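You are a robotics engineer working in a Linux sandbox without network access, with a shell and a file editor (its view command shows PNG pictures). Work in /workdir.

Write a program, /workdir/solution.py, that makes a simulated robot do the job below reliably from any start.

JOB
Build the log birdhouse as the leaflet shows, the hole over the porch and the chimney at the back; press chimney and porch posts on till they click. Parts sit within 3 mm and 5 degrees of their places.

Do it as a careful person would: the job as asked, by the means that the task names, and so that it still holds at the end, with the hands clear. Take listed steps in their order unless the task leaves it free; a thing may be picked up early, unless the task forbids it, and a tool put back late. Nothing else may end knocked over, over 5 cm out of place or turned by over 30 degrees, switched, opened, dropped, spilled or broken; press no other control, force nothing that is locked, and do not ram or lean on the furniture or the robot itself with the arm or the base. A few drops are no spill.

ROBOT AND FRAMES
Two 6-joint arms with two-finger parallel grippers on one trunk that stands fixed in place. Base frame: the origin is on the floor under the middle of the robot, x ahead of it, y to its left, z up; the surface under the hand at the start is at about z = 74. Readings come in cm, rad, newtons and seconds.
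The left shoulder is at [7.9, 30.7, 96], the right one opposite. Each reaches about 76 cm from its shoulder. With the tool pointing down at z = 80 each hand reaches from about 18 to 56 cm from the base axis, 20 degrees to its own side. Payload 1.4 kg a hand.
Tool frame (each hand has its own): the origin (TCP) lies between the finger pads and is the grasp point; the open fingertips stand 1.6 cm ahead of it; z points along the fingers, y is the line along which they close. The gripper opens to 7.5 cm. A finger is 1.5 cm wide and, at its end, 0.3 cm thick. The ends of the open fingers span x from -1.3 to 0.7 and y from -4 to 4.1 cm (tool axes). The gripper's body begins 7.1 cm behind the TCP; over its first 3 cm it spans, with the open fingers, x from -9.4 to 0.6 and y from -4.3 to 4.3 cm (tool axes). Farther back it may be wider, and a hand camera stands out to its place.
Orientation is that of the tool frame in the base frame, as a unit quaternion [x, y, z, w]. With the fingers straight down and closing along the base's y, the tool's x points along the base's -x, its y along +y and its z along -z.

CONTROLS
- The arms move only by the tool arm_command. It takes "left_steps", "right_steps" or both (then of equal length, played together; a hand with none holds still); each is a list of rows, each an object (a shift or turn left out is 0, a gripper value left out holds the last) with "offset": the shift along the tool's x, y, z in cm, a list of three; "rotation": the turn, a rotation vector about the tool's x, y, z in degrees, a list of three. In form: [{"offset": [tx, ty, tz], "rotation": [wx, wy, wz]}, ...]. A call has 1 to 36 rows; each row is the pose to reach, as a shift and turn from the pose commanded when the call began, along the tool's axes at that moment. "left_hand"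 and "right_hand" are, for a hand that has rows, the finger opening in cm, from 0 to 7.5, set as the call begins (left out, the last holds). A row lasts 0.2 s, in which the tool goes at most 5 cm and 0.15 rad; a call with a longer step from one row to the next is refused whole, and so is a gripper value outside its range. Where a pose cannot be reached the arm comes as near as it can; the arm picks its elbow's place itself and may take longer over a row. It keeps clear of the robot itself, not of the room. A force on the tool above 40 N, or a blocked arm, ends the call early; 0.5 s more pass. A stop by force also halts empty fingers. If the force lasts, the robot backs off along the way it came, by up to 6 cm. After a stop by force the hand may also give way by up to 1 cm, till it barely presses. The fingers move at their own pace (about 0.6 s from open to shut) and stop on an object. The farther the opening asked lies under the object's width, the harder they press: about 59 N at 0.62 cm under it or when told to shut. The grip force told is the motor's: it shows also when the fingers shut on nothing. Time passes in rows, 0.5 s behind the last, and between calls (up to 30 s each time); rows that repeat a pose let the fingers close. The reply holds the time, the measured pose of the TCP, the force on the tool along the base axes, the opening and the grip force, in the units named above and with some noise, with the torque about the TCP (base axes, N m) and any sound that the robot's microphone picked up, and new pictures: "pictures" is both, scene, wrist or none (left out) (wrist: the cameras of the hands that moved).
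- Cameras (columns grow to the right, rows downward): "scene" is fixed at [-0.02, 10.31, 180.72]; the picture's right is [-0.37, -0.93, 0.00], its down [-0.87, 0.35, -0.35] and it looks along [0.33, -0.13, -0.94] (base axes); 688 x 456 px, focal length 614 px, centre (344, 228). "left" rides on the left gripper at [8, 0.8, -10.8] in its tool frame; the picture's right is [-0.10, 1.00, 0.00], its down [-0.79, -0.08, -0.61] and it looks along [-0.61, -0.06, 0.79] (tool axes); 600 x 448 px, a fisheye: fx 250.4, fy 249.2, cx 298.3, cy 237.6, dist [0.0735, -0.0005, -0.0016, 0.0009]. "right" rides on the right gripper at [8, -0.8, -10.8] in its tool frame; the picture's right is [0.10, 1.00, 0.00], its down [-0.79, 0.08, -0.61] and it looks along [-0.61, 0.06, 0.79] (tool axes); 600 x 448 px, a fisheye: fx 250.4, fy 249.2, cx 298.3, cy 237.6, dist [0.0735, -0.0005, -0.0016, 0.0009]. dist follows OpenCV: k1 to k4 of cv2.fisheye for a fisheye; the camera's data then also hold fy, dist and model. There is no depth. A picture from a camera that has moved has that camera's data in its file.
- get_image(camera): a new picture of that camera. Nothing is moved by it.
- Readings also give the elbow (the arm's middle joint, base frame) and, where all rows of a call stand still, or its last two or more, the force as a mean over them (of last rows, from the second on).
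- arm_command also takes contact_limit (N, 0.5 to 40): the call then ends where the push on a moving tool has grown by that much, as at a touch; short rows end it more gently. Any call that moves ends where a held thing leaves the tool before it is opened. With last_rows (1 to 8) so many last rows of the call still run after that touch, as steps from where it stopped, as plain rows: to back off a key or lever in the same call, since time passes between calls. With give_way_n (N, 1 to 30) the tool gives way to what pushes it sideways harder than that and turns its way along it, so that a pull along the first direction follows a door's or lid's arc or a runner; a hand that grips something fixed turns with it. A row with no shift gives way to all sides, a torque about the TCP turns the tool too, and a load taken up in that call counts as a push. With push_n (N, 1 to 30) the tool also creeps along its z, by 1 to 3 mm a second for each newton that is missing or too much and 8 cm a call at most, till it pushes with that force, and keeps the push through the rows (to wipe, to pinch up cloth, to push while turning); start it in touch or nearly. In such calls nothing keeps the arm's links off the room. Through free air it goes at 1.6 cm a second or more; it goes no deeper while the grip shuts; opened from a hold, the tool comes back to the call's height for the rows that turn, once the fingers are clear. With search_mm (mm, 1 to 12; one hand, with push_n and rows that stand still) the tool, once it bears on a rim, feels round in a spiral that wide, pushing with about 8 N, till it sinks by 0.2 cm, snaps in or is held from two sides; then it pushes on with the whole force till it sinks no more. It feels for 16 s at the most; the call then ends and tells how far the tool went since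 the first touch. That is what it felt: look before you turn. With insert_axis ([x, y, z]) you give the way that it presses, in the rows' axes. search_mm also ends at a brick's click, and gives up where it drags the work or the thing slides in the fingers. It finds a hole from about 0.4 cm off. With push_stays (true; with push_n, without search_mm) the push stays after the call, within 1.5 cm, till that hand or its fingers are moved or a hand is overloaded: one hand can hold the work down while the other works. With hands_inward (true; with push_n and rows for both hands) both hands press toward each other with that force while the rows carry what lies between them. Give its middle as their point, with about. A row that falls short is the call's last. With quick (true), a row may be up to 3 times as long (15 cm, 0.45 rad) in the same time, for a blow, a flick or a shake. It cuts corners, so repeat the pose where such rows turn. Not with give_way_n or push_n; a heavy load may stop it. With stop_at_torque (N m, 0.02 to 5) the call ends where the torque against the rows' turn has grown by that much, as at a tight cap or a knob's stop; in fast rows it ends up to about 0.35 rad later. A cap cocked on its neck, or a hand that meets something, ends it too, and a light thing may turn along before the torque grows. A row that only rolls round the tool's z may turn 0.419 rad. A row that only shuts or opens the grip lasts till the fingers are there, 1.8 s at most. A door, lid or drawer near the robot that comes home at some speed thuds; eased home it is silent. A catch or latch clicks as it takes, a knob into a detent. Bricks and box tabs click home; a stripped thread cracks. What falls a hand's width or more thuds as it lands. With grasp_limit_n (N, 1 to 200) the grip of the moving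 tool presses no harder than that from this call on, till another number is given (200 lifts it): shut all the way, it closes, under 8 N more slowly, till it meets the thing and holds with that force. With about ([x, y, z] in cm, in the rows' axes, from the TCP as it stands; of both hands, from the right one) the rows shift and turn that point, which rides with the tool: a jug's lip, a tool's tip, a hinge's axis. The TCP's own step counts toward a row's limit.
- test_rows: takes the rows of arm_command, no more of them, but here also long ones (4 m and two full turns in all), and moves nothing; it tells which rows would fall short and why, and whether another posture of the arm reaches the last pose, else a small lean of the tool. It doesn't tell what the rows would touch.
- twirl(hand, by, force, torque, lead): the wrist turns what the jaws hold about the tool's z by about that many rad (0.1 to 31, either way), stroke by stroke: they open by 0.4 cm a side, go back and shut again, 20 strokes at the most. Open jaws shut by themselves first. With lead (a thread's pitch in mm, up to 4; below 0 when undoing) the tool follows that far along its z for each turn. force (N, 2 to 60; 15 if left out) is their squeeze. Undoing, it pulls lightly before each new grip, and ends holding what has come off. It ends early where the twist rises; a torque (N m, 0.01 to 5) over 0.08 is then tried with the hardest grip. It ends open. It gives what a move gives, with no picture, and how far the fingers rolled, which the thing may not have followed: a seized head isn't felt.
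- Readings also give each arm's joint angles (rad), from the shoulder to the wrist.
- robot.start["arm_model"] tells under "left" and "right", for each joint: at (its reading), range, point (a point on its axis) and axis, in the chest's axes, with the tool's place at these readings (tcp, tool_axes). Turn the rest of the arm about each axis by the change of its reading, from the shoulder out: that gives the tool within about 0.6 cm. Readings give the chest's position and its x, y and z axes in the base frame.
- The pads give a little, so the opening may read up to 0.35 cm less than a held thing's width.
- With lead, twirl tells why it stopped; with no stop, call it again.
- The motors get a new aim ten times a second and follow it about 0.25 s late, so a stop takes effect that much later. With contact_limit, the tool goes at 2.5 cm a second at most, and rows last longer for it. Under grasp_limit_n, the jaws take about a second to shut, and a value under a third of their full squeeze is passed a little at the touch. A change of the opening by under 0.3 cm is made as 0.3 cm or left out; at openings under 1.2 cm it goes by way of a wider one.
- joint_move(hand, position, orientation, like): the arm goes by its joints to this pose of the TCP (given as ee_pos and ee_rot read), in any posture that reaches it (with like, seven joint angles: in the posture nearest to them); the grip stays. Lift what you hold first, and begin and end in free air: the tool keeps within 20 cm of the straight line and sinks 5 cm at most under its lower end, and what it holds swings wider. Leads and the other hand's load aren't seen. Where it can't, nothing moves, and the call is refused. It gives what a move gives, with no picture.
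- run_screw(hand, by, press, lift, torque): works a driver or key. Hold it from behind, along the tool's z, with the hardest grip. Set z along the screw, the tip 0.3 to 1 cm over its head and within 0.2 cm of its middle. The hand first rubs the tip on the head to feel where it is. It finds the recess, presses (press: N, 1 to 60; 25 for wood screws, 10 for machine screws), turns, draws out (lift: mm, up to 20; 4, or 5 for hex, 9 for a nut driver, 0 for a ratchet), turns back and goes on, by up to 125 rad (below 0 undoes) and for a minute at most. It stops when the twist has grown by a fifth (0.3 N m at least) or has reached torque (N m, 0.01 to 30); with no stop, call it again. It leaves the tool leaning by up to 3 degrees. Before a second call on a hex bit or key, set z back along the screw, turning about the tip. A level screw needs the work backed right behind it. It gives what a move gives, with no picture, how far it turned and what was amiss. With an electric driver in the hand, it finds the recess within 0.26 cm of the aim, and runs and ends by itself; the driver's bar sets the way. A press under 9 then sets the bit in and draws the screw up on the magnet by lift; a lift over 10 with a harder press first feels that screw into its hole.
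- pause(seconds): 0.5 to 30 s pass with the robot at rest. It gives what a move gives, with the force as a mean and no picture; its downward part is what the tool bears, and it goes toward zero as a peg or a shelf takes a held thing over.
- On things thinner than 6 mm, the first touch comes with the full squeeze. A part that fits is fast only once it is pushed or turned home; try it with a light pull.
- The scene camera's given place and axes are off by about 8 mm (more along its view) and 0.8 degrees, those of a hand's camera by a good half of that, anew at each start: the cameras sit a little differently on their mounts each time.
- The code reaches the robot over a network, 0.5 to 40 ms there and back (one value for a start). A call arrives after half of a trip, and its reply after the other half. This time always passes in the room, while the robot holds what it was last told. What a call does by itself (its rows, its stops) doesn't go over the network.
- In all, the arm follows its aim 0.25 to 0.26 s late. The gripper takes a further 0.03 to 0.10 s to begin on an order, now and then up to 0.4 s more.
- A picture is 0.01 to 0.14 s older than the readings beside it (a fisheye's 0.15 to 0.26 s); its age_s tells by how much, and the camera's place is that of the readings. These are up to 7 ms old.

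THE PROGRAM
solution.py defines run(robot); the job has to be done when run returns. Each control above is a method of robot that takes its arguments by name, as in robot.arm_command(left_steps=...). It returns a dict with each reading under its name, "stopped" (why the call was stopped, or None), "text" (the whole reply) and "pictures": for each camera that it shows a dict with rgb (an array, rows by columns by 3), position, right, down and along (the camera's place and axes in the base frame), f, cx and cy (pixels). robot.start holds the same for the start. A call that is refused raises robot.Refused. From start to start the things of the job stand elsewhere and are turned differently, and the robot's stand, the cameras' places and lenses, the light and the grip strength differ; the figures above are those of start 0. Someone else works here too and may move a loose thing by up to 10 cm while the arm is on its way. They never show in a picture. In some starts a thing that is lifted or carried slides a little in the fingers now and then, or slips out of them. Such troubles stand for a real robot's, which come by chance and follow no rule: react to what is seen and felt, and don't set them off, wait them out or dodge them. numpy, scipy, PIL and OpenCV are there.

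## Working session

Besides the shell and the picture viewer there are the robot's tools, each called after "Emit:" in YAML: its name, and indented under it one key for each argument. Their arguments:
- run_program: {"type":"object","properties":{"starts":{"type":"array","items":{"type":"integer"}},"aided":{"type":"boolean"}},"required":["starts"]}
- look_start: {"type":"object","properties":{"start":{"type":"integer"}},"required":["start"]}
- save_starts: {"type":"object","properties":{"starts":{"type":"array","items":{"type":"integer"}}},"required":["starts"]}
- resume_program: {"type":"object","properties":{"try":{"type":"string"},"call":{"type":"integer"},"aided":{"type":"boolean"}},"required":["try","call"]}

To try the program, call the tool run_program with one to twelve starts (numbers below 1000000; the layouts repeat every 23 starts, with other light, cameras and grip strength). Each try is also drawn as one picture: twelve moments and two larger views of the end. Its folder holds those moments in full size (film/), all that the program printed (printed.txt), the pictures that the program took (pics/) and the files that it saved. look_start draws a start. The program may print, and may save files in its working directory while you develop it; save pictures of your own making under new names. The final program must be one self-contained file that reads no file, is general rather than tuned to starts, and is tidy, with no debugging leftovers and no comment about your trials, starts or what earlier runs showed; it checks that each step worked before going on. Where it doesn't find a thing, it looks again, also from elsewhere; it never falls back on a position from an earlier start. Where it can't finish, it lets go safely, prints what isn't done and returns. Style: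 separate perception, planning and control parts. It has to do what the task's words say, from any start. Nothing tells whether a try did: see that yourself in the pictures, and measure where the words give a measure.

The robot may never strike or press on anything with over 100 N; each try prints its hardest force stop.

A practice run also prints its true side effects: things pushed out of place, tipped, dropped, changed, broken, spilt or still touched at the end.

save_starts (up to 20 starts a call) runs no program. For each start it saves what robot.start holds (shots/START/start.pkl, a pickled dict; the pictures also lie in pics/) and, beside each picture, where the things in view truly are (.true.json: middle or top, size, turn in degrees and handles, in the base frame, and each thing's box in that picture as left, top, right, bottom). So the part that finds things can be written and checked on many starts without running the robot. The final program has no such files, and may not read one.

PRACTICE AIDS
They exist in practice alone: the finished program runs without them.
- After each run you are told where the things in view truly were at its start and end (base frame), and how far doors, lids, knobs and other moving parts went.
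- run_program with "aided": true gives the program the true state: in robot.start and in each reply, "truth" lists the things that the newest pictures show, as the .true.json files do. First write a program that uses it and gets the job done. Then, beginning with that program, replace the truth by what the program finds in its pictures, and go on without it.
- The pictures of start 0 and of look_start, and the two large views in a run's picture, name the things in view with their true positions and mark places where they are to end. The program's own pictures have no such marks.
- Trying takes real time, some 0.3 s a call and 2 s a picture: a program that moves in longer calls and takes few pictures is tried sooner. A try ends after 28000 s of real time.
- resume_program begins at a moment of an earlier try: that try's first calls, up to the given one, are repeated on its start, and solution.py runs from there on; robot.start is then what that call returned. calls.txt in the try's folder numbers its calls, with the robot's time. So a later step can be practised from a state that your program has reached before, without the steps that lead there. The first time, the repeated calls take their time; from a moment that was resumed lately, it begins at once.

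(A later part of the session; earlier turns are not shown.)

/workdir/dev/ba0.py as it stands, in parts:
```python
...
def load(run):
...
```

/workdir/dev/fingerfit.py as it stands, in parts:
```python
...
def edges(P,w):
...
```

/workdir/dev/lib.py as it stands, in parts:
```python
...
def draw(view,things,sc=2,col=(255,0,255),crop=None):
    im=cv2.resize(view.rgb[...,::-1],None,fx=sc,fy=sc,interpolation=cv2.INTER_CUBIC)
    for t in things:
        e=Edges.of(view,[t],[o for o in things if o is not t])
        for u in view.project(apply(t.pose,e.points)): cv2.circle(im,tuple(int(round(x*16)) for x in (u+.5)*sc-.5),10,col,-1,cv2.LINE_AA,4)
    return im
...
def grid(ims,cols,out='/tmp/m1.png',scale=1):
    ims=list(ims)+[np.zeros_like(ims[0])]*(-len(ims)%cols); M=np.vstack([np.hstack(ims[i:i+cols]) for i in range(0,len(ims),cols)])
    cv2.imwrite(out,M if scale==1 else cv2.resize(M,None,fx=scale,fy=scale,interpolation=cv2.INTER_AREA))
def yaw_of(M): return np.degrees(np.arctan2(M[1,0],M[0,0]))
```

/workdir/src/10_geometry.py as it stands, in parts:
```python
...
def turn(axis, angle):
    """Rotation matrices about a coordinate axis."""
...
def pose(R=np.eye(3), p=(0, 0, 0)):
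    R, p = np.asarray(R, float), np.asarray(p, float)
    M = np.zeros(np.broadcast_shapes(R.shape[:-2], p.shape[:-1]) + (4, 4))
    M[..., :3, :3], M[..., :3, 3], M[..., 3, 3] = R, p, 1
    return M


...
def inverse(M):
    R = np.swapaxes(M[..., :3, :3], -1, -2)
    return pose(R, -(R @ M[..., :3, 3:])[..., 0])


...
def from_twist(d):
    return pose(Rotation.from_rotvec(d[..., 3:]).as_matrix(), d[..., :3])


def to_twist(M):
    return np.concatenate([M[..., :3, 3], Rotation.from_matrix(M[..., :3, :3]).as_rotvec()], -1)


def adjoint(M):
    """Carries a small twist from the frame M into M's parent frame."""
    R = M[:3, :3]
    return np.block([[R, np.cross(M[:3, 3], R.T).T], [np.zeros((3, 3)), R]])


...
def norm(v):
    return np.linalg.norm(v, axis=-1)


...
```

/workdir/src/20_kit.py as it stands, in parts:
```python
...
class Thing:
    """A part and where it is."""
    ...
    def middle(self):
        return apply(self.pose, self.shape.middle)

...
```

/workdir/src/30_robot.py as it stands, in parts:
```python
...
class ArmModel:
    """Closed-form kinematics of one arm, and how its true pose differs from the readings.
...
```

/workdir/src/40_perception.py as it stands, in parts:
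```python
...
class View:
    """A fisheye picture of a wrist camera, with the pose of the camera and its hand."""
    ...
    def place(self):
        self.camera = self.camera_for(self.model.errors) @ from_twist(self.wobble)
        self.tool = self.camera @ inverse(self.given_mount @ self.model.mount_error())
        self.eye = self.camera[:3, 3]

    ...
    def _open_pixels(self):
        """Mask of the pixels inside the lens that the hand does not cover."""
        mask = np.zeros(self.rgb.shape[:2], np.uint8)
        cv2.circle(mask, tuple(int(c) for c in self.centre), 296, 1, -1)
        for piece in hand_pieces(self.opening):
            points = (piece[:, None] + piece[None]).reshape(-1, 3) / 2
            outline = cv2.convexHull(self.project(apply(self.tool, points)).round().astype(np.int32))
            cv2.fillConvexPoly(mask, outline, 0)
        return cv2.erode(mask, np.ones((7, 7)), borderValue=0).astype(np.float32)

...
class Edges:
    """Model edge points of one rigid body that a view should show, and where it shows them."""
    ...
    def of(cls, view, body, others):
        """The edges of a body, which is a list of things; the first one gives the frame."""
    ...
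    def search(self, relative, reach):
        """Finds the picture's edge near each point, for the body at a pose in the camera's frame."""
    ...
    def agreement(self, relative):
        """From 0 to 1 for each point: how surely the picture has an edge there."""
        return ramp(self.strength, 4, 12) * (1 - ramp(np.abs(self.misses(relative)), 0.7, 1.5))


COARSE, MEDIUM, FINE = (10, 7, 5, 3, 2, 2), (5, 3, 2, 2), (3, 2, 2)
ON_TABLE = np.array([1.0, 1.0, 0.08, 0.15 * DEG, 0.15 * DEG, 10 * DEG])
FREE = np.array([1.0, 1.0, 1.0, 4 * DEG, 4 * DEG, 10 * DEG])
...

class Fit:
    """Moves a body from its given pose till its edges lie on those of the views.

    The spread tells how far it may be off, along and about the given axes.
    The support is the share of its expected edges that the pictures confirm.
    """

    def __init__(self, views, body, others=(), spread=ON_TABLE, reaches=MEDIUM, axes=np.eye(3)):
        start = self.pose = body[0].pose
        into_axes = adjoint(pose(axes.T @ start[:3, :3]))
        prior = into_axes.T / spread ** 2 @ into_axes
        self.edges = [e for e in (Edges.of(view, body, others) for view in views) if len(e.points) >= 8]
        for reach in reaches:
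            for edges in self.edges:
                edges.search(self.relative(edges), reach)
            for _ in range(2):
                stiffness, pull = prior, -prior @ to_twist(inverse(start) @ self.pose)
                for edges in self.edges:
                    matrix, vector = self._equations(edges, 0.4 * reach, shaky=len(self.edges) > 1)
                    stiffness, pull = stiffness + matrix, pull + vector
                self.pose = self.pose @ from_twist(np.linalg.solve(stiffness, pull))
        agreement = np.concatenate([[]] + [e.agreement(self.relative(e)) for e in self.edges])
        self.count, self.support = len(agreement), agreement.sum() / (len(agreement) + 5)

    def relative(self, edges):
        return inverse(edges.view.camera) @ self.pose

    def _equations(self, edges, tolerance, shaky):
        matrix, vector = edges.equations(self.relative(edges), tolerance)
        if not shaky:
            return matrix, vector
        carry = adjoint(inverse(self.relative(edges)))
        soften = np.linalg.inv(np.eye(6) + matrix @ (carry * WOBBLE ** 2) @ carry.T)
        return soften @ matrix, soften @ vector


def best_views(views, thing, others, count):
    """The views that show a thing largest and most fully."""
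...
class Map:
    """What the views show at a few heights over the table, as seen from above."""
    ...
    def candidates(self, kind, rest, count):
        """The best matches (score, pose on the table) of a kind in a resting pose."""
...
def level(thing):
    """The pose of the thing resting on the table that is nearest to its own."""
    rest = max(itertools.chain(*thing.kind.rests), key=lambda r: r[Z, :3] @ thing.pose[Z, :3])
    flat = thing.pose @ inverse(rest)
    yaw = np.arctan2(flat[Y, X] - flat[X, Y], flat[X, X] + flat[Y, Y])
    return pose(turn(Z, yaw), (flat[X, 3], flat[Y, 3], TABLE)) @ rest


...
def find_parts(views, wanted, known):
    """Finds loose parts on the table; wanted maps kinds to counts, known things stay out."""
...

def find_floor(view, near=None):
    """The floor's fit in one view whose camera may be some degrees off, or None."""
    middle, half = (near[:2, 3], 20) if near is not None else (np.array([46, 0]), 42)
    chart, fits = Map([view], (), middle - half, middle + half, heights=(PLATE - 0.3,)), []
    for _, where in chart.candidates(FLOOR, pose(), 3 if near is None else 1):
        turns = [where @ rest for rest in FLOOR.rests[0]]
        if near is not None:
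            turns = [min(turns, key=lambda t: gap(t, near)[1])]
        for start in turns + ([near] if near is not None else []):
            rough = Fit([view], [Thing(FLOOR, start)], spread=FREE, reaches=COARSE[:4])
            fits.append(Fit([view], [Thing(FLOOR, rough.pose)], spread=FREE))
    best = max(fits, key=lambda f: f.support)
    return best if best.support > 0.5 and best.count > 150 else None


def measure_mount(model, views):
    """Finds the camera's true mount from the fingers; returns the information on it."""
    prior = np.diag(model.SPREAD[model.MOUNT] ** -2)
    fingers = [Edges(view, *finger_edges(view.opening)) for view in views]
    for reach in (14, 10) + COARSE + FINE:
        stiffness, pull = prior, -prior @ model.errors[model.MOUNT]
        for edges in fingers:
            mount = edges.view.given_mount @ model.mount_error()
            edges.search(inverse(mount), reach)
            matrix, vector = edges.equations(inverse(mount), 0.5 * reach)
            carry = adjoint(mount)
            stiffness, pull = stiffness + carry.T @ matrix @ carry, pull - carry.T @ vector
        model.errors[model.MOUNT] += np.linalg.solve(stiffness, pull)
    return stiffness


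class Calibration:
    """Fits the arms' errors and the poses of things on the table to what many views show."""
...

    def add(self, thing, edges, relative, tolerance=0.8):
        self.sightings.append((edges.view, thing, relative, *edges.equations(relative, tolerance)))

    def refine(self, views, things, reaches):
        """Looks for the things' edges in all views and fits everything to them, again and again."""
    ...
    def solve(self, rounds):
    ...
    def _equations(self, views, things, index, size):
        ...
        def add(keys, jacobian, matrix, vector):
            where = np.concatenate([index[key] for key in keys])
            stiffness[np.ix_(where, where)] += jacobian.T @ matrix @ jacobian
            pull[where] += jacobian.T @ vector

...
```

Emit:
run_program:
  starts: [0,1,2,3,5,10,13,20]
  aided: true

```text
start 0: the program ran to its end; ended at 59 s after 50 calls; force stops 0; side effects: none; picture: runs/010_start0/film.png
truly, at the start (base frame, cm): birdhouse floor middle [41.3, -11.7, 79.4], turned -179.0 degrees; long plain log middle [27.5, 1.8, 75.0], turned 7.0 degrees; long plain log middle [46.9, 6.0, 75.0], turned -5.0 degrees; short plain log middle [24.7, -11.3, 75.0], turned -136.0 degrees; short plain log middle [31.8, -26.4, 75.0], turned -9.0 degrees; long plain log middle [28.5, 8.9, 75.0], turned 5.0 degrees; long plain log middle [47.1, 10.5, 75.0], turned -1.0 degrees; short green log middle [27.2, -32.1, 75.0], turned 7.0 degrees; short green log middle [33.6, -45.7, 75.0], turned -5.0 degrees; long green log middle [29.4, 14.7, 75.0], turned 6.0 degrees; long green log middle [47.0, 20.0, 75.0], turned -6.0 degrees; short plain log middle [30.2, -37.2, 75.0], turned 0.0 degrees; short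 plain log middle [29.7, -40.7, 75.0], turned 1.0 degrees; long plain log middle [28.0, 20.5, 75.0], turned -3.0 degrees; long plain log middle [47.5, 14.7, 75.0], turned -1.0 degrees; gable with a hole middle [26.7, 25.4, 77.7], turned 7.0 degrees
truly, at the end (base frame, cm): birdhouse floor middle [41.3, -11.7, 79.4], turned -179.0 degrees; long plain log middle [27.5, 1.8, 75.0], turned 7.0 degrees; long plain log middle [46.9, 6.0, 75.0], turned -5.0 degrees; short plain log middle [24.7, -11.3, 75.0], turned -136.0 degrees; short plain log middle [31.8, -26.4, 75.0], turned -9.0 degrees; long plain log middle [28.5, 8.9, 75.0], turned 5.0 degrees; long plain log middle [47.1, 10.5, 75.0], turned -1.0 degrees; short green log middle [27.2, -32.1, 75.0], turned 7.0 degrees; short green log middle [33.6, -45.7, 75.0], turned -5.0 degrees; long green log middle [29.4, 14.7, 75.0], turned 6.0 degrees; long green log middle [47.0, 20.0, 75.0], turned -6.0 degrees; short plain log middle [30.2, -37.2, 75.0], turned 0.0 degrees; short plain log middle [29.7, -40.7, 75.0], turned 1.0 degrees; long plain log middle [28.0, 20.5, 75.0], turned -3.0 degrees; long plain log middle [47.5, 14.7, 75.0], turned -1.0 degrees; gable with a hole middle [26.7, 25.4, 77.7], turned 7.0 degrees

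start 1: the program ran to its end; ended at 60 s after 50 calls; force stops 0; side effects: none; picture: runs/010_start1/film.png
truly, at the start (base frame, cm): birdhouse floor middle [52.0, -2.3, 79.4], turned -96.0 degrees; long plain log middle [35.5, 0.8, 75.0], turned -108.0 degrees; long plain log middle [56.8, 11.8, 75.0], turned 0.0 degrees; short plain log middle [37.8, -16.3, 75.0], turned -10.0 degrees; short plain log middle [38.0, -21.5, 75.0], turned 0.0 degrees; long plain log middle [36.7, 11.1, 75.0], turned 1.0 degrees; long plain log middle [57.5, 15.5, 75.0], turned 0.0 degrees; short green log middle [38.5, -26.7, 75.0], turned -11.0 degrees; short green log middle [52.8, -37.9, 75.0], turned 2.0 degrees; long green log middle [38.2, 16.6, 75.0], turned 12.0 degrees; long green log middle [59.7, 29.3, 75.0], turned -8.0 degrees; short plain log middle [36.3, -32.2, 75.0], turned 7.0 degrees; short plain log middle [37.4, -39.5, 75.0], turned 28.0 degrees; long plain log middle [38.4, 23.7, 75.0], turned -6.0 degrees; long plain log middle [57.1, 22.8, 75.0], turned 1.0 degrees; gable with a hole middle [41.7, 31.2, 77.7], turned -4.0 degrees
truly, at the end (base frame, cm): birdhouse floor middle [52.0, -2.3, 79.4], turned -96.0 degrees; long plain log middle [35.5, 0.8, 75.0], turned -108.0 degrees; long plain log middle [56.8, 11.8, 75.0], turned 0.0 degrees; short plain log middle [37.8, -16.3, 75.0], turned -10.0 degrees; short plain log middle [38.0, -21.5, 75.0], turned 0.0 degrees; long plain log middle [36.7, 11.1, 75.0], turned 1.0 degrees; long plain log middle [57.5, 15.5, 75.0], turned 0.0 degrees; short green log middle [38.5, -26.7, 75.0], turned -11.0 degrees; short green log middle [52.8, -37.9, 75.0], turned 2.0 degrees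; long green log middle [38.2, 16.6, 75.0], turned 12.0 degrees; long green log middle [59.7, 29.3, 75.0], turned -8.0 degrees; short plain log middle [36.3, -32.2, 75.0], turned 7.0 degrees; short plain log middle [37.4, -39.5, 75.0], turned 28.0 degrees; long plain log middle [38.4, 23.7, 75.0], turned -6.0 degrees; long plain log middle [57.1, 22.8, 75.0], turned 1.0 degrees; gable with a hole middle [41.7, 31.2, 77.7], turned -4.0 degrees

start 2: the program ran to its end; ended at 60 s after 50 calls; force stops 0; side effects: none; picture: runs/010_start2/film.png
truly, at the start (base frame, cm): birdhouse floor middle [46.9, -12.0, 79.4], turned -89.0 degrees; long plain log middle [30.0, -0.3, 75.0], turned -91.0 degrees; long plain log middle [55.4, 0.8, 75.0], turned -6.0 degrees; short plain log middle [37.2, -24.9, 75.0], turned -177.0 degrees; short plain log middle [31.0, -29.2, 75.0], turned 2.0 degrees; long plain log middle [23.4, -0.6, 75.0], turned -91.0 degrees; long plain log middle [51.6, 6.0, 75.0], turned -1.0 degrees; short green log middle [33.5, -34.9, 75.0], turned 11.0 degrees; short green log middle [32.9, -53.3, 75.0], turned 14.0 degrees; long green log middle [31.8, 10.4, 75.0], turned 0.0 degrees; long green log middle [58.7, 17.2, 75.0], turned 8.0 degrees; short plain log middle [35.3, -41.4, 75.0], turned -12.0 degrees; short plain log middle [34.5, -47.7, 75.0], turned -1.0 degrees; long plain log middle [32.6, 14.6, 75.0], turned 2.0 degrees; long plain log middle [57.0, 11.1, 75.0], turned -11.0 degrees; gable with a hole middle [38.4, 20.4, 77.7], turned 5.0 degrees
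truly, at the end (base frame, cm): birdhouse floor middle [46.9, -12.0, 79.4], turned -89.0 degrees; long plain log middle [30.0, -0.3, 75.0], turned -91.0 degrees; long plain log middle [55.4, 0.8, 75.0], turned -6.0 degrees; short plain log middle [37.2, -24.9, 75.0], turned -177.0 degrees; short plain log middle [31.0, -29.2, 75.0], turned 2.0 degrees; long plain log middle [23.4, -0.6, 75.0], turned -91.0 degrees; long plain log middle [51.6, 6.0, 75.0], turned -1.0 degrees; short green log middle [33.5, -34.9, 75.0], turned 11.0 degrees; short green log middle [32.9, -53.3, 75.0], turned 14.0 degrees; long green log middle [31.8, 10.4, 75.0], turned 0.0 degrees; long green log middle [58.7, 17.2, 75.0], turned 8.0 degrees; short plain log middle [35.3, -41.4, 75.0], turned -12.0 degrees; short plain log middle [34.5, -47.7, 75.0], turned -1.0 degrees; long plain log middle [32.6, 14.6, 75.0], turned 2.0 degrees; long plain log middle [57.0, 11.1, 75.0], turned -11.0 degrees; gable with a hole middle [38.4, 20.4, 77.7], turned 5.0 degrees

start 3: the program ran to its end; ended at 61 s after 50 calls; force stops 0; side effects: none; picture: runs/010_start3/film.png
truly, at the start (base frame, cm): birdhouse floor middle [50.9, -14.1, 79.4], turned -82.0 degrees; long plain log middle [27.9, -10.8, 75.0], turned 93.0 degrees; long plain log middle [54.9, -1.3, 75.0], turned 2.0 degrees; short plain log middle [33.5, -30.5, 75.0], turned 12.0 degrees; short plain log middle [48.3, -30.8, 75.0], turned -6.0 degrees; long plain log middle [31.8, 3.5, 75.0], turned 14.0 degrees; long plain log middle [55.3, 5.4, 75.0], turned -3.0 degrees; short green log middle [32.5, -36.6, 75.0], turned -11.0 degrees; short green log middle [32.1, -52.9, 75.0], turned -9.0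 degrees; long green log middle [35.4, 10.1, 75.0], turned 0.0 degrees; long green log middle [52.6, 15.6, 75.0], turned -9.0 degrees; short plain log middle [33.0, -41.5, 75.0], turned 0.0 degrees; short plain log middle [29.2, -46.4, 75.0], turned 165.0 degrees; long plain log middle [32.9, 15.1, 75.0], turned 2.0 degrees; long plain log middle [55.2, 9.7, 75.0], turned 2.0 degrees; gable with a hole middle [31.7, 19.7, 77.7], turned 1.0 degrees
truly, at the end (base frame, cm): birdhouse floor middle [50.9, -14.1, 79.4], turned -82.0 degrees; long plain log middle [27.9, -10.8, 75.0], turned 93.0 degrees; long plain log middle [54.9, -1.3, 75.0], turned 2.0 degrees; short plain log middle [33.5, -30.5, 75.0], turned 12.0 degrees; short plain log middle [48.3, -30.8, 75.0], turned -6.0 degrees; long plain log middle [31.8, 3.5, 75.0], turned 14.0 degrees; long plain log middle [55.3, 5.4, 75.0], turned -3.0 degrees; short green log middle [32.5, -36.6, 75.0], turned -11.0 degrees; short green log middle [32.1, -52.9, 75.0], turned -9.0 degrees; long green log middle [35.4, 10.1, 75.0], turned 0.0 degrees; long green log middle [52.6, 15.6, 75.0], turned -9.0 degrees; short plain log middle [33.0, -41.5, 75.0], turned 0.0 degrees; short plain log middle [29.2, -46.4, 75.0], turned 165.0 degrees; long plain log middle [32.9, 15.1, 75.0], turned 2.0 degrees; long plain log middle [55.2, 9.7, 75.0], turned 2.0 degrees; gable with a hole middle [31.7, 19.7, 77.7], turned 1.0 degrees

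start 5: the program ran to its end; ended at 59 s after 50 calls; force stops 0; side effects: none; picture: runs/010_start5/film.png
truly, at the start (base frame, cm): birdhouse floor middle [47.5, -7.0, 79.4], turned -81.0 degrees; long plain log middle [39.9, 6.6, 75.0], turned -3.0 degrees; long plain log middle [65.6, -6.9, 75.0], turned 71.0 degrees; short plain log middle [37.6, -23.8, 75.0], turned 1.0 degrees; short plain log middle [35.0, -28.1, 75.0], turned 180.0 degrees; long plain log middle [39.5, 10.5, 75.0], turned 0.0 degrees; long plain log middle [60.7, 9.6, 75.0], turned -8.0 degrees; short green log middle [38.0, -31.5, 75.0], turned 0.0 degrees; short green log middle [35.7, -46.5, 75.0], turned -4.0 degrees; long green log middle [43.2, 15.6, 75.0], turned 1.0 degrees; long green log middle [57.5, 20.5, 75.0], turned 0.0 degrees; short plain log middle [37.0, -35.9, 75.0], turned -1.0 degrees; short plain log middle [35.2, -42.1, 75.0], turned -4.0 degrees; long plain log middle [37.5, 20.1, 75.0], turned 3.0 degrees; long plain log middle [61.4, 15.8, 75.0], turned 171.0 degrees; gable with a hole middle [43.3, 25.6, 77.7], turned 10.0 degrees
truly, at the end (base frame, cm): birdhouse floor middle [47.5, -7.0, 79.4], turned -81.0 degrees; long plain log middle [39.9, 6.6, 75.0], turned -3.0 degrees; long plain log middle [65.6, -6.9, 75.0], turned 71.0 degrees; short plain log middle [37.6, -23.8, 75.0], turned 1.0 degrees; short plain log middle [35.0, -28.1, 75.0], turned 180.0 degrees; long plain log middle [39.5, 10.5, 75.0], turned 0.0 degrees; long plain log middle [60.7, 9.6, 75.0], turned -8.0 degrees; short green log middle [38.0, -31.5, 75.0], turned 0.0 degrees; short green log middle [35.7, -46.5, 75.0], turned -4.0 degrees;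 long green log middle [43.2, 15.6, 75.0], turned 1.0 degrees; long green log middle [57.5, 20.5, 75.0], turned 0.0 degrees; short plain log middle [37.0, -35.9, 75.0], turned -1.0 degrees; short plain log middle [35.2, -42.1, 75.0], turned -4.0 degrees; long plain log middle [37.5, 20.1, 75.0], turned 3.0 degrees; long plain log middle [61.4, 15.8, 75.0], turned 171.0 degrees; gable with a hole middle [43.3, 25.6, 77.7], turned 10.0 degrees

start 10: the program ran to its end; ended at 60 s after 50 calls; force stops 0; side effects: none; picture: runs/010_start10/film.png
truly, at the start (base frame, cm): birdhouse floor middle [51.7, -5.4, 79.4], turned 2.0 degrees; long plain log middle [33.5, 9.2, 75.0], turned -7.0 degrees; long plain log middle [51.0, 10.7, 75.0], turned -2.0 degrees; short plain log middle [32.7, -9.9, 75.0], turned -80.0 degrees; short plain log middle [30.8, -20.6, 75.0], turned 3.0 degrees; long plain log middle [34.5, 15.5, 75.0], turned 0.0 degrees; long plain log middle [52.5, 15.5, 75.0], turned 0.0 degrees; short green log middle [30.7, -27.5, 75.0], turned -3.0 degrees; short green log middle [32.5, -46.9, 75.0], turned 6.0 degrees; long green log middle [34.5, 20.5, 75.0], turned 0.0 degrees; long green log middle [54.3, 26.5, 75.0], turned 2.0 degrees; short plain log middle [30.3, -31.8, 75.0], turned -1.0 degrees; short plain log middle [30.5, -39.2, 75.0], turned 18.0 degrees; long plain log middle [36.5, 25.1, 75.0], turned -3.0 degrees; long plain log middle [51.9, 19.9, 75.0], turned -3.0 degrees; gable with a hole middle [35.5, 31.3, 77.7], turned 15.0 degrees
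truly, at the end (base frame, cm): birdhouse floor middle [51.7, -5.4, 79.4], turned 2.0 degrees; long plain log middle [33.5, 9.2, 75.0], turned -7.0 degrees; long plain log middle [51.0, 10.7, 75.0], turned -2.0 degrees; short plain log middle [32.7, -9.9, 75.0], turned -80.0 degrees; short plain log middle [30.8, -20.6, 75.0], turned 3.0 degrees; long plain log middle [34.5, 15.5, 75.0], turned 0.0 degrees; long plain log middle [52.5, 15.5, 75.0], turned 0.0 degrees; short green log middle [30.7, -27.5, 75.0], turned -3.0 degrees; short green log middle [32.5, -46.9, 75.0], turned 6.0 degrees; long green log middle [34.5, 20.5, 75.0], turned 0.0 degrees; long green log middle [54.3, 26.5, 75.0], turned 2.0 degrees; short plain log middle [30.3, -31.8, 75.0], turned -1.0 degrees; short plain log middle [30.5, -39.2, 75.0], turned 18.0 degrees; long plain log middle [36.5, 25.1, 75.0], turned -3.0 degrees; long plain log middle [51.9, 19.9, 75.0], turned -3.0 degrees; gable with a hole middle [35.5, 31.3, 77.7], turned 15.0 degrees

start 13: the program ran to its end; ended at 60 s after 50 calls; force stops 0; side effects: none; picture: runs/010_start13/film.png
truly, at the start (base frame, cm): birdhouse floor middle [56.0, -12.5, 79.4], turned 99.0 degrees; long plain log middle [36.2, -9.2, 75.0], turned -39.0 degrees; long plain log middle [53.6, 0.5, 75.0], turned 0.0 degrees; short plain log middle [36.2, -24.1, 75.0], turned 153.0 degrees; short plain log middle [35.5, -31.6, 75.0], turned -8.0 degrees; long plain log middle [38.4, 5.8, 75.0], turned 2.0 degrees; long plain log middle [56.2, 5.9, 75.0], turned 7.0 degrees; short green log middle [40.0, -37.5, 75.0], turned -3.0 degrees; short green log middle [35.8, -52.8, 75.0], turned 7.0 degrees; long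 green log middle [39.1, 10.8, 75.0], turned -5.0 degrees; long green log middle [63.4, 16.8, 75.0], turned -7.0 degrees; short plain log middle [37.1, -42.1, 75.0], turned 0.0 degrees; short plain log middle [36.4, -45.8, 75.0], turned -2.0 degrees; long plain log middle [40.4, 15.3, 75.0], turned -2.0 degrees; long plain log middle [59.3, 10.7, 75.0], turned -1.0 degrees; gable with a hole middle [40.9, 25.6, 77.7], turned -28.0 degrees
truly, at the end (base frame, cm): birdhouse floor middle [56.0, -12.5, 79.4], turned 99.0 degrees; long plain log middle [36.2, -9.2, 75.0], turned -39.0 degrees; long plain log middle [53.6, 0.5, 75.0], turned 0.0 degrees; short plain log middle [36.2, -24.1, 75.0], turned 153.0 degrees; short plain log middle [35.5, -31.6, 75.0], turned -8.0 degrees; long plain log middle [38.4, 5.8, 75.0], turned 2.0 degrees; long plain log middle [56.2, 5.9, 75.0], turned 7.0 degrees; short green log middle [40.0, -37.5, 75.0], turned -3.0 degrees; short green log middle [35.8, -52.8, 75.0], turned 7.0 degrees; long green log middle [39.1, 10.8, 75.0], turned -5.0 degrees; long green log middle [63.4, 16.8, 75.0], turned -7.0 degrees; short plain log middle [37.1, -42.1, 75.0], turned 0.0 degrees; short plain log middle [36.4, -45.8, 75.0], turned -2.0 degrees; long plain log middle [40.4, 15.3, 75.0], turned -2.0 degrees; long plain log middle [59.3, 10.7, 75.0], turned -1.0 degrees; gable with a hole middle [40.9, 25.6, 77.7], turned -28.0 degrees

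start 20: the program ran to its end; ended at 60 s after 50 calls; force stops 0; side effects: none; picture: runs/010_start20/film.png
truly, at the start (base frame, cm): birdhouse floor middle [48.8, -3.9, 79.4], turned -89.0 degrees; long plain log middle [38.3, 8.8, 75.0], turned 7.0 degrees; long plain log middle [63.4, -1.0, 75.0], turned -83.0 degrees; short plain log middle [37.2, -17.3, 75.0], turned -2.0 degrees; short plain log middle [39.4, -22.6, 75.0], turned -3.0 degrees; long plain log middle [40.0, 15.6, 75.0], turned 3.0 degrees; long plain log middle [57.6, 13.9, 75.0], turned -2.0 degrees; short green log middle [38.0, -26.5, 75.0], turned 0.0 degrees; short green log middle [41.5, -41.2, 75.0], turned 2.0 degrees; long green log middle [38.1, 21.4, 75.0], turned -4.0 degrees; long green log middle [63.6, 27.9, 75.0], turned -5.0 degrees; short plain log middle [37.3, -31.1, 75.0], turned 5.0 degrees; short plain log middle [39.2, -35.7, 75.0], turned 1.0 degrees; long plain log middle [40.6, 26.5, 75.0], turned 0.0 degrees; long plain log middle [55.2, 20.4, 75.0], turned 2.0 degrees; gable with a hole middle [43.2, 32.6, 77.7], turned -7.0 degrees
truly, at the end (base frame, cm): birdhouse floor middle [48.8, -3.9, 79.4], turned -89.0 degrees; long plain log middle [38.3, 8.8, 75.0], turned 7.0 degrees; long plain log middle [63.4, -1.0, 75.0], turned -83.0 degrees; short plain log middle [37.2, -17.3, 75.0], turned -2.0 degrees; short plain log middle [39.4, -22.6, 75.0], turned -3.0 degrees; long plain log middle [40.0, 15.6, 75.0], turned 3.0 degrees; long plain log middle [57.6, 13.9, 75.0], turned -2.0 degrees; short green log middle [38.0, -26.5, 75.0], turned 0.0 degrees; short green log middle [41.5, -41.2, 75.0], turned 2.0 degrees;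 long green log middle [38.1, 21.4, 75.0], turned -4.0 degrees; long green log middle [63.6, 27.9, 75.0], turned -5.0 degrees; short plain log middle [37.3, -31.1, 75.0], turned 5.0 degrees; short plain log middle [39.2, -35.7, 75.0], turned 1.0 degrees; long plain log middle [40.6, 26.5, 75.0], turned 0.0 degrees; long plain log middle [55.2, 20.4, 75.0], turned 2.0 degrees; gable with a hole middle [43.2, 32.6, 77.7], turned -7.0 degrees
```

```bash
cd /workdir/dev; cat > cal.py <<'E'
from lib import *
def calibrate(run,verbose=True):
    d=pickle.load(open(f'/workdir/runs/{run}/data.pkl','rb')); st=d['start']; t0=time.process_time()
    models={h:ArmModel(st,h) for h in SIDES}; info=[]
    for h,m in models.items():
        V=[View(m,st,st['pictures'][h])]+[View(m,x['read'],x['pic']) for x in d['D'] if x['h']==h and x['tag']=='fing']
        info.append(measure_mount(m,V))
    cal=Calibration(models.values(),info); floor=None; views=[]; sup=[]
    for x in d['D']:
        if x['tag']!='sv': continue
        v=View(models[x['h']],x['read'],x['pic']); views.append(v)
        f=find_floor(v,floor.pose if floor else None); sup.append(round(f.support,2) if f else 0)
        if f is None: continue
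        if floor is None: floor=Thing(FLOOR,level(Thing(FLOOR,f.pose)))
        cal.add(floor,f.edges[0],f.relative(f.edges[0])); cal.solve(2)
    for v in views: v.place()
    t1=time.process_time()
    wanted={k:k.count for k in PARTS}; things=find_parts(views,wanted,[floor]); t2=time.process_time()
    cal.refine(views,[floor]+things,(5,4,3,2,2)); t3=time.process_time()
    if verbose:
        print(run,np.array(sup),'times',np.diff([t0,t1,t2,t3]))
        print('  ',' '.join('%s(%.0f,%.0f %.2f %.2f)'%(''.join(w[0] for w in t.kind.name.split()),*t.middle[:2],*t.merit[1:]) for t in things))
        A=[];B=[];Yw=[]
        for t in st['truth']:
            c=np.array(t['centre']); o=min([floor]+things,key=lambda o:norm(o.middle[:2]-c[:2]))
            if norm(o.middle[:2]-c[:2])>2 or o.kind.name not in t['name']: print('   MISSED',t['name'],c); continue
            A.append(o.middle[:2]);B.append(c[:2])
        A=np.array(A);B=np.array(B); a=A-A.mean(0); b=B-B.mean(0); th=np.arctan2((a[:,0]*b[:,1]-a[:,1]*b[:,0]).sum(),(a*b).sum())
        print('   resid',(a@turn(Z,th)[:2,:2].T-b).std(0),'shift',B.mean(0)-A.mean(0),np.degrees(th).round(2),'wobble',np.std([v.wobble for v in views],0)*[1,1,1,57.3,57.3,57.3])
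        for m in models.values(): print('   ',np.degrees(m.errors[:6]),m.errors[12:15],np.degrees(m.errors[15:]))
    return d,models,views,floor,things,cal
if __name__=='__main__':
    for r in sys.argv[1:]: calibrate(r)
E
python3 cal.py 010_start0 010_start1
```

```text
010_start0 [0.   0.   0.78 0.   0.   0.54 0.   0.   0.69 0.78 0.   0.91 0.9  0.83 0.87 0.93 0.86 0.88 0.86 0.83 0.93 0.94] times [7.11 4.93 1.45]
   spl(24,-12 0.87 0.88) r(52,-40 0.75 0.78) sgl(34,-46 0.72 0.90) spl(32,-27 0.72 0.89) sgl(27,-33 0.68 0.89) spl(30,-42 0.66 0.82) spl(31,-38 0.54 0.78) lpl(26,10 0.57 0.61) lgl(27,16 0.45 0.53) pp(18,36 0.45 0.54)
   MISSED long plain log [27.5  1.8 75. ]
   MISSED long plain log [46.9  6.  75. ]
   MISSED long plain log [28.5  8.9 75. ]
   MISSED long plain log [47.1 10.5 75. ]
   MISSED long green log [29.4 14.7 75. ]
   MISSED long green log [47. 20. 75.]
   MISSED long plain log [28.  20.5 75. ]
   MISSED long plain log [47.5 14.7 75. ]
   MISSED gable with a hole [26.7 25.4 77.7]
   resid [0.05 0.08] shift [0.01 0.81] -2.27 wobble [0.14 0.06 0.06 0.04 0.3  0.13]
    [-0.25  3.75  6.47 -0.53 -1.94  0.78] [ 0.06  2.16 -1.09] [-2.02 -0.54 -0.28  0.08  1.91  0.07]
    [ 1.72 -0.55 -0.54  0.15  2.35 -1.99] [-0.08 -2.22  0.05] [-0.34 -0.27  0.    0.02  0.57  0.68]
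010_start1 [0.74 0.71 0.   0.87 0.86 0.75 0.89 0.8  0.88 0.85 0.   0.84 0.85 0.   0.59 0.8  0.84 0.79 0.85 0.   0.85 0.  ] times [6.49 5.04 2.21]
   lpl(57,23 0.92 0.88) sgl(38,-27 0.94 0.89) lpl(38,24 0.86 0.91) g(41,31 0.91 0.77) g(53,36 0.87 0.77) spl(37,-40 0.83 0.89) spl(36,-32 0.78 0.87) lpl(56,12 0.76 0.79) lgl(38,17 0.68 0.89) lpl(35,1 0.66 0.88) spl(38,-17 0.68 0.87) spl(38,-22 0.64 0.91) lgl(54,-38 0.68 0.74) lpl(36,11 0.57 0.90) r(57,-26 0.55 0.71) pp(34,42 0.64 0.85) sgl(61,29 0.48 0.85) pp(71,36 0.54 0.86)
   MISSED long plain log [57.5 15.5 75. ]
   MISSED short green log [ 52.8 -37.9  75. ]
   MISSED long green log [59.7 29.3 75. ]
   resid [0.04 0.09] shift [0.31 0.14] -0.01 wobble [0.03 0.04 0.04 0.06 0.05 0.07]
    [ 0.02 -1.67 -0.88 -1.32  0.17  1.41] [ 0.06  0.02 -0.12] [-0.07 -1.06 -0.01  0.05  0.59  0.66]
    [ 0.13 -1.   -0.15 -0.9  -0.54  2.14] [ 0.05 -0.02  0.1 ] [-0.12 -0.45 -0.02 -0.    0.57  0.78]
```

```bash
cd /workdir/dev; cat > /tmp/a.py <<'E'
import sys; sys.path.insert(0,'/workdir/dev')
from lib import *
d=pickle.load(open(f'/workdir/runs/010_start0/data.pkl','rb')); st=d['start']; m=ArmModel(st,'left')
measure_mount(m,[View(m,st,st['pictures']['left'])]+[View(m,x['read'],x['pic']) for x in d['D'] if x['h']=='left' and x['tag']=='fing'])
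ims=[]
for x in [x for x in d['D'] if x['tag']=='sv'][:6]:
    v=View(m,x['read'],x['pic']); chart=Map([v],(),(4,-42),(88,42),heights=(1.2,)); c=chart.candidates(FLOOR,pose(),3); print([(round(s,2),w[:2,3],round(yaw_of(w))) for s,w in c])
    fits=[]
    for _,w in c:
        for r in FLOOR.rests[0]:
            f=Fit([v],[Thing(FLOOR,w@r)],spread=FREE,reaches=COARSE[:4]); fits.append(Fit([v],[Thing(FLOOR,f.pose)],spread=FREE))
    print(np.array([f.support for f in fits])); f=max(fits,key=lambda f:f.support); ims.append(draw(v,[Thing(FLOOR,f.pose)],1)[:340])
grid(ims,3)
E
python3 /tmp/a.py
```

```text
[(np.float32(0.62), array([ 43.2, -10.4]), 90), (np.float32(0.5), array([66.8, -1.2]), 174), (np.float32(0.47), array([ 31.2, -39.6]), 174)]
[0.5  0.46 0.42 0.34 0.33 0.28 0.36 0.22 0.29 0.38 0.26 0.33]
[(np.float32(0.73), array([ 43.6, -10.8]), 90), (np.float32(0.55), array([68.8, -4.8]), 90), (np.float32(0.52), array([68. , 10.4]), 90)]
[0.36 0.34 0.32 0.3  0.27 0.3  0.28 0.34 0.27 0.39 0.35 0.33]
[(np.float32(0.57), array([87.6, 10.8]), 0), (np.float32(0.45), array([ 41.6, -11.6]), 0), (np.float32(0.44), array([77.6, 10.8]), 0)]
[0.34 0.33 0.35 0.29 0.51 0.34 0.78 0.41 0.25 0.25 0.3  0.31]
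[(np.float32(0.83), array([ 43.2, -11.6]), 90), (np.float32(0.63), array([67.2,  8.4]), 6), (np.float32(0.59), array([87.2, 11.6]), 96)]
[0.43 0.55 0.38 0.38 0.37 0.28 0.35 0.29 0.31 0.31 0.35 0.3 ]
[(np.float32(0.81), array([ 43.2, -12. ]), 6), (np.float32(0.64), array([67.2,  9.6]), 0), (np.float32(0.54), array([ 68.8, -17.6]), 90)]
[0.49 0.24 0.89 0.23 0.29 0.26 0.3  0.34 0.26 0.32 0.31 0.32]
[(np.float32(0.78), array([ 42.4, -10.4]), 90), (np.float32(0.64), array([68.4, 10.4]), 84), (np.float32(0.52), array([ 29.6, -42. ]), 90)]
[0.41 0.89 0.5  0.57 0.3  0.26 0.34 0.21 0.53 0.6  0.54 0.54]
```

View /tmp/m1.png

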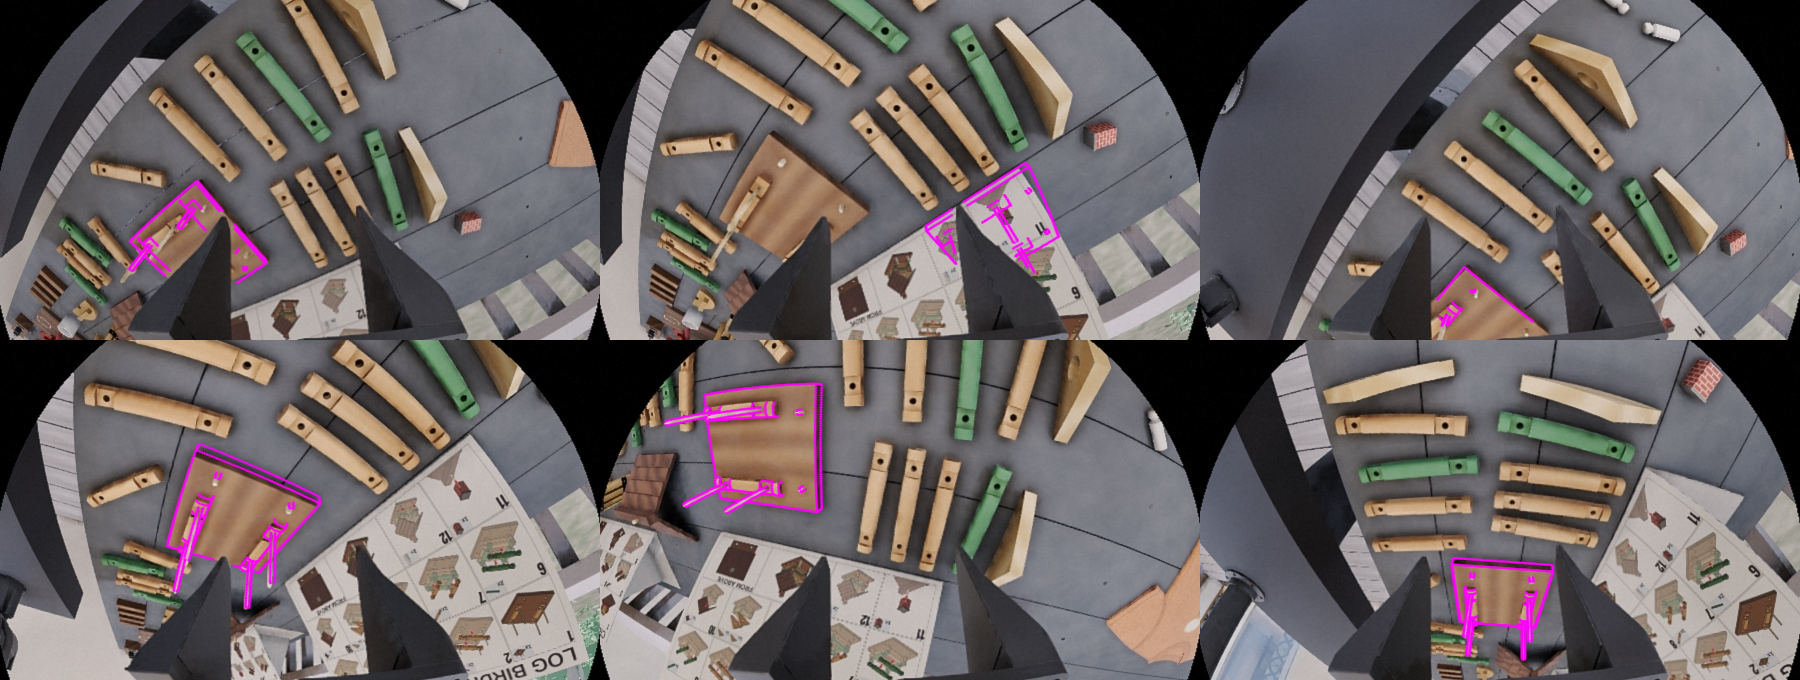

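```bash
cd /workdir/src; python3 - <<'E'
s=open('40_perception.py').read()
a=s.index('class Fit:'); b=s.index('    def relative(self, edges):')
s=s[:a]+'''class Fit:
    """Moves a body from its given pose till its edges lie on those of the views.

    The spread tells how far it may be off, along and about the given axes.
    The support is the share of its expected edges that the pictures confirm.
    While that is poor, the fit starts again from poses near its best one.
    """

    def __init__(self, views, body, others=(), spread=ON_TABLE, reaches=MEDIUM, axes=np.eye(3), restarts=0):
        self.start = body[0].pose
        into_axes = adjoint(pose(axes.T @ self.start[:3, :3]))
        self.prior = into_axes.T / spread ** 2 @ into_axes
        self.edges = [e for e in (Edges.of(view, body, others) for view in views) if len(e.points) >= 8]
        self.count = sum(len(edges.points) for edges in self.edges)
        best = self._descend(self.start, reaches)
        kicks = np.random.default_rng(0).normal(size=(restarts, 6)) * spread * 0.4
        for kick in kicks @ np.linalg.inv(into_axes).T:
            if best[0] > 0.8:
                break
            best = max(best, self._descend(best[1] @ from_twist(kick), MEDIUM), key=lambda result: result[0])
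        self.support, self.pose = self._descend(best[1], (2,)) if restarts else best

    def _descend(self, start, reaches):
        self.pose = start
        for reach in reaches:
            for edges in self.edges:
                edges.search(self.relative(edges), reach)
            for _ in range(2):
                stiffness, pull = self.prior, -self.prior @ to_twist(inverse(self.start) @ self.pose)
                for edges in self.edges:
                    matrix, vector = self._equations(edges, 0.4 * reach, shaky=len(self.edges) > 1)
                    stiffness, pull = stiffness + matrix, pull + vector
                self.pose = self.pose @ from_twist(np.linalg.solve(stiffness, pull))
        return sum(e.agreement(self.relative(e)).sum() for e in self.edges) / (self.count + 5), self.pose

'''+s[b:]
a=s.index('def find_floor'); b=s.index('def measure_mount')
s=s[:a]+'''def lock_on_floor(view, near, turns):
    """A sure fit of the floor near a pose in a view whose camera may be some degrees off, or None."""
    def fit(start):
        rough = Fit([view], [Thing(FLOOR, start)], spread=FREE, reaches=COARSE[:4])
        return Fit([view], [Thing(FLOOR, rough.pose)], spread=FREE, restarts=8)

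    def starts():
        yield from (near @ rest for rest in turns)
        chart = Map([view], (), near[:2, 3] - 18, near[:2, 3] + 18, heights=(PLATE - 0.3,))
        where = chart.candidates(FLOOR, pose(), 1)[0][1]
        where = min((where @ rest for rest in FLOOR.rests[0]), key=lambda start: gap(start, near)[1])
        yield from (where @ rest for rest in turns)

    return next((f for f in map(fit, starts()) if f.support > 0.72 and f.count > 250), None)


'''+s[b:]
a=s.index('    def add(self, thing, edges')
s=s[:a]+'''    def start_on_floor(self, views):
        """Finds the floor and fits both arms to it. Returns it, or None."""
        for _, where in Map(views, heights=(PLATE - 0.3,)).candidates(FLOOR, pose(), 3):
            floor, locked = Thing(FLOOR, where), []
            for model in self.models * 2:
                rest = [view for view in views if view.model is model and view not in locked]
                for view in best_views(rest, floor, (), 8 if locked else 3):
                    view.place()
                    fit = lock_on_floor(view, floor.pose, FLOOR.rests[0][:1 if locked else 4])
                    if fit:
                        if not locked:
                            floor.pose = level(floor.at(fit.pose))
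                        locked.append(view)
                        self.add(floor, fit.edges[0], fit.relative(fit.edges[0]))
                        self.solve(2)
            for view in views:
                view.place()
            if all(sum(view.model is model for view in locked) >= 3 for model in self.models):
                return floor
            self.sightings = []
        return None

'''+s[a:]
s=s.replace("cv2.fillConvexPoly(mask, outline, 0)\n        return cv2.erode","cv2.fillConvexPoly(mask, outline, 0)\n        return cv2.erode")
open('40_perception.py','w').write(s)
s=open('../dev/cal.py').read()
a=s.index("    for x in d['D']:\n        if x['tag']!='sv'"); b=s.index("    if verbose")
s=s[:a]+'''    views=[View(models[x['h']],x['read'],x['pic']) for x in d['D'] if x['tag']=='sv']
    floor=cal.start_on_floor(views); sup=[sum(s[0].model is m for s in cal.sightings) for m in models.values()]
    t1=time.process_time()
    things=find_parts(views,{k:k.count for k in PARTS[:4]},[floor]); cal.refine(views,[floor]+[t for t in things if t.merit[1]>.55],(5,4,3,2)); t2=time.process_time()
    things=find_parts(views,{k:k.count for k in PARTS},[floor]); cal.refine(views,[floor]+[t for t in things if t.kind in PARTS[:5]],(3,2,2)); t3=time.process_time()
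'''+s[b:]
open('../dev/cal.py','w').write(s)
E
cd ../dev; export OMP_NUM_THREADS=1 OPENBLAS_NUM_THREADS=1; python3 cal.py 010_start0 010_start1 010_start2 010_start3 > /tmp/o1 & python3 cal.py 010_start5 010_start10 010_start13 010_start20 > /tmp/o2; wait; cat /tmp/o1 /tmp/o2
```

```text
010_start0 [ 9 10] times [6.65 4.84 7.47]
   lgl(29,15 0.95 0.93) lpl(27,2 0.95 0.89) spl(32,-26 0.98 0.88) lpl(47,15 0.95 0.87) g(26,26 0.94 0.87) sgl(34,-45 0.96 0.89) lpl(28,9 0.92 0.91) g(49,25 0.94 0.83) lgl(46,21 0.89 0.92) spl(25,-11 0.93 0.89) lpl(47,11 0.92 0.85) spl(30,-40 0.94 0.85) lpl(27,21 0.90 0.87) sgl(27,-32 0.85 0.91) r(52,-40 0.72 0.77) pp(28,39 0.71 0.91) pp(21,37 0.55 0.93)
   MISSED long plain log [46.9  6.  75. ]
   MISSED short plain log [ 30.2 -37.2  75. ]
   resid [0.04 0.1 ] shift [ 0.24 -0.45] -0.78 wobble [0.03 0.03 0.03 0.05 0.06 0.07]
    [ 1.04 -0.96 -0.15 -2.05 -1.64 -2.14] [ 0.18  0.39 -0.09] [ 0.16 -0.87  0.01  0.04  0.59  0.63]
    [ 0.25 -0.35 -0.57  0.08  2.27 -2.07] [-0.04 -0.42 -0.16] [-0.29 -0.5   0.02  0.04  0.53  0.59]
010_start1 [9 7] times [7.37 4.97 7.22]
   lpl(38,24 0.97 0.93) lpl(36,11 0.96 0.91) lgl(38,17 0.95 0.92) sgl(38,-27 0.97 0.91) spl(37,-40 0.96 0.90) lpl(57,23 0.92 0.90) lpl(56,12 0.96 0.82) lpl(35,1 0.92 0.90) spl(38,-16 0.94 0.89) g(53,36 0.94 0.75) lpl(57,15 0.93 0.79) spl(38,-22 0.89 0.91) g(41,31 0.92 0.75) sgl(53,-38 0.88 0.90) lgl(59,29 0.83 0.90) spl(36,-32 0.84 0.91) r(57,-26 0.71 0.73) pp(34,42 0.70 0.93) pp(71,36 0.65 0.99)
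   resid [0.04 0.08] shift [0.31 0.12] -0.04 wobble [0.03 0.03 0.04 0.06 0.05 0.07]
    [ 0.1  -1.28 -0.67 -1.25  0.14  1.38] [ 0.08 -0.01 -0.13] [ 0.03 -0.91  0.    0.05  0.59  0.59]
    [ 0.14 -0.8  -0.01 -0.84 -0.51  2.15] [0.05 0.   0.05] [-0.1  -0.55 -0.    0.    0.63  0.76]
010_start5 [9 8] times [5.38 4.7  7.37]
   g(44,26 0.95 0.87) lgl(44,16 0.93 0.92) lpl(40,11 0.95 0.86) g(64,28 0.95 0.81) sgl(36,-47 0.93 0.90) lpl(38,20 0.89 0.90) spl(35,-42 0.94 0.84) lpl(41,7 0.93 0.81) spl(38,-24 0.89 0.91) lgl(58,20 0.87 0.91) lpl(62,9 0.93 0.79) spl(37,-36 0.79 0.89) r(59,-33 0.76 0.67) sgl(38,-32 0.76 0.78) lpl(64,15 0.71 0.80) pp(34,33 0.66 0.94) pp(28,0 0.53 0.85)
   MISSED long plain log [65.6 -6.9 75. ]
   MISSED short plain log [ 35.  -28.1  75. ]
   MISSED long plain log [61.4 15.8 75. ]
   resid [0.03 0.1 ] shift [-0.6   0.05] 0.73 wobble [0.03 0.03 0.03 0.05 0.05 0.07]
    [-0.93 -1.3  -1.38  1.52  2.58 -3.93] [-0.01 -0.2  -0.15] [-0.37 -0.89  0.    0.07  0.54  0.4 ]
    [-0.92 -1.1  -0.48 -0.21  0.67 -1.38] [0.18 0.2  0.11] [-0.18 -0.46 -0.03  0.01  0.72  0.86]
010_start10 [8 8] times [5.74 4.88 6.97]
   lpl(36,26 0.95 0.91) g(52,34 0.95 0.86) lpl(51,12 0.94 0.89) lpl(34,16 0.94 0.89) sgl(32,-27 0.92 0.92) sgl(34,-46 0.93 0.89) lpl(52,17 0.91 0.87) lpl(33,10 0.90 0.88) g(35,32 0.93 0.78) lgl(54,28 0.88 0.89) lpl(51,21 0.87 0.87) spl(31,-20 0.88 0.89) lgl(34,21 0.85 0.90) r(54,-27 0.74 0.75) spl(31,-31 0.77 0.91) c(42,46 0.86 0.83) pp(24,18 0.57 0.60)
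   MISSED short plain log [32.7 -9.9 75. ]
   MISSED short plain log [ 30.5 -39.2  75. ]
   resid [0.04 0.1 ] shift [-0.01 -0.95] -1.61 wobble [0.03 0.03 0.03 0.06 0.04 0.06]
    [ 1.47 -1.67 -0.61 -2.51  0.18 -0.59] [ 0.22  0.08 -0.12] [ 0.21 -0.85 -0.03  0.04  0.64  0.66]
    [ 1.5  -0.21 -0.68  2.3   0.28  1.05] [-0.15 -0.07 -0.13] [-0.15 -0.6   0.03  0.06  0.55  0.7 ]Traceback (most recent call last):
  File "/workdir/dev/cal.py", line 27, in <module>
    for r in sys.argv[1:]: calibrate(r)
                           ~~~~~~~~~^^^
  File "/workdir/dev/cal.py", line 12, in calibrate
    things=find_parts(views,{k:k.count for k in PARTS[:4]},[floor]); cal.refine(views,[floor]+[t for t in things if t.merit[1]>.55],(5,4,3,2)); t2=time.process_time()
  File "/workdir/src/40_perception.py", line 316, in find_parts
    chart, rated = Map(views, known), []
                   ~~~^^^^^^^^^^^^^^
  File "/workdir/src/40_perception.py", line 250, in __init__
    masks = [self._mask(view, others) for view in views]
             ~~~~~~~~~~^^^^^^^^^^^^^^
  File "/workdir/src/40_perception.py", line 256, in _mask
    for piece in (apply(thing.pose, p) for thing in others for p in thing.shape.pieces):
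                 ^^^^^^^^^^^^^^^^^^^^^^^^^^^^^^^^^^^^^^^^^^^^^^^^^^^^^^^^^^^^^^^^^^^^^^
  File "/workdir/src/40_perception.py", line 256, in <genexpr>
    for piece in (apply(thing.pose, p) for thing in others for p in thing.shape.pieces):
                                                                    ^^^^^^^^^^^
AttributeError: 'NoneType' object has no attribute 'shape'
Traceback (most recent call last):
  File "/workdir/dev/cal.py", line 27, in <module>
    for r in sys.argv[1:]: calibrate(r)
                           ~~~~~~~~~^^^
  File "/workdir/dev/cal.py", line 12, in calibrate
    things=find_parts(views,{k:k.count for k in PARTS[:4]},[floor]); cal.refine(views,[floor]+[t for t in things if t.merit[1]>.55],(5,4,3,2)); t2=time.process_time()
  File "/workdir/src/40_perception.py", line 316, in find_parts
    chart, rated = Map(views, known), []
                   ~~~^^^^^^^^^^^^^^
  File "/workdir/src/40_perception.py", line 250, in __init__
    masks = [self._mask(view, others) for view in views]
             ~~~~~~~~~~^^^^^^^^^^^^^^
  File "/workdir/src/40_perception.py", line 256, in _mask
    for piece in (apply(thing.pose, p) for thing in others for p in thing.shape.pieces):
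                 ^^^^^^^^^^^^^^^^^^^^^^^^^^^^^^^^^^^^^^^^^^^^^^^^^^^^^^^^^^^^^^^^^^^^^^
  File "/workdir/src/40_perception.py", line 256, in <genexpr>
    for piece in (apply(thing.pose, p) for thing in others for p in thing.shape.pieces):
                                                                    ^^^^^^^^^^^
AttributeError: 'NoneType' object has no attribute 'shape'
```

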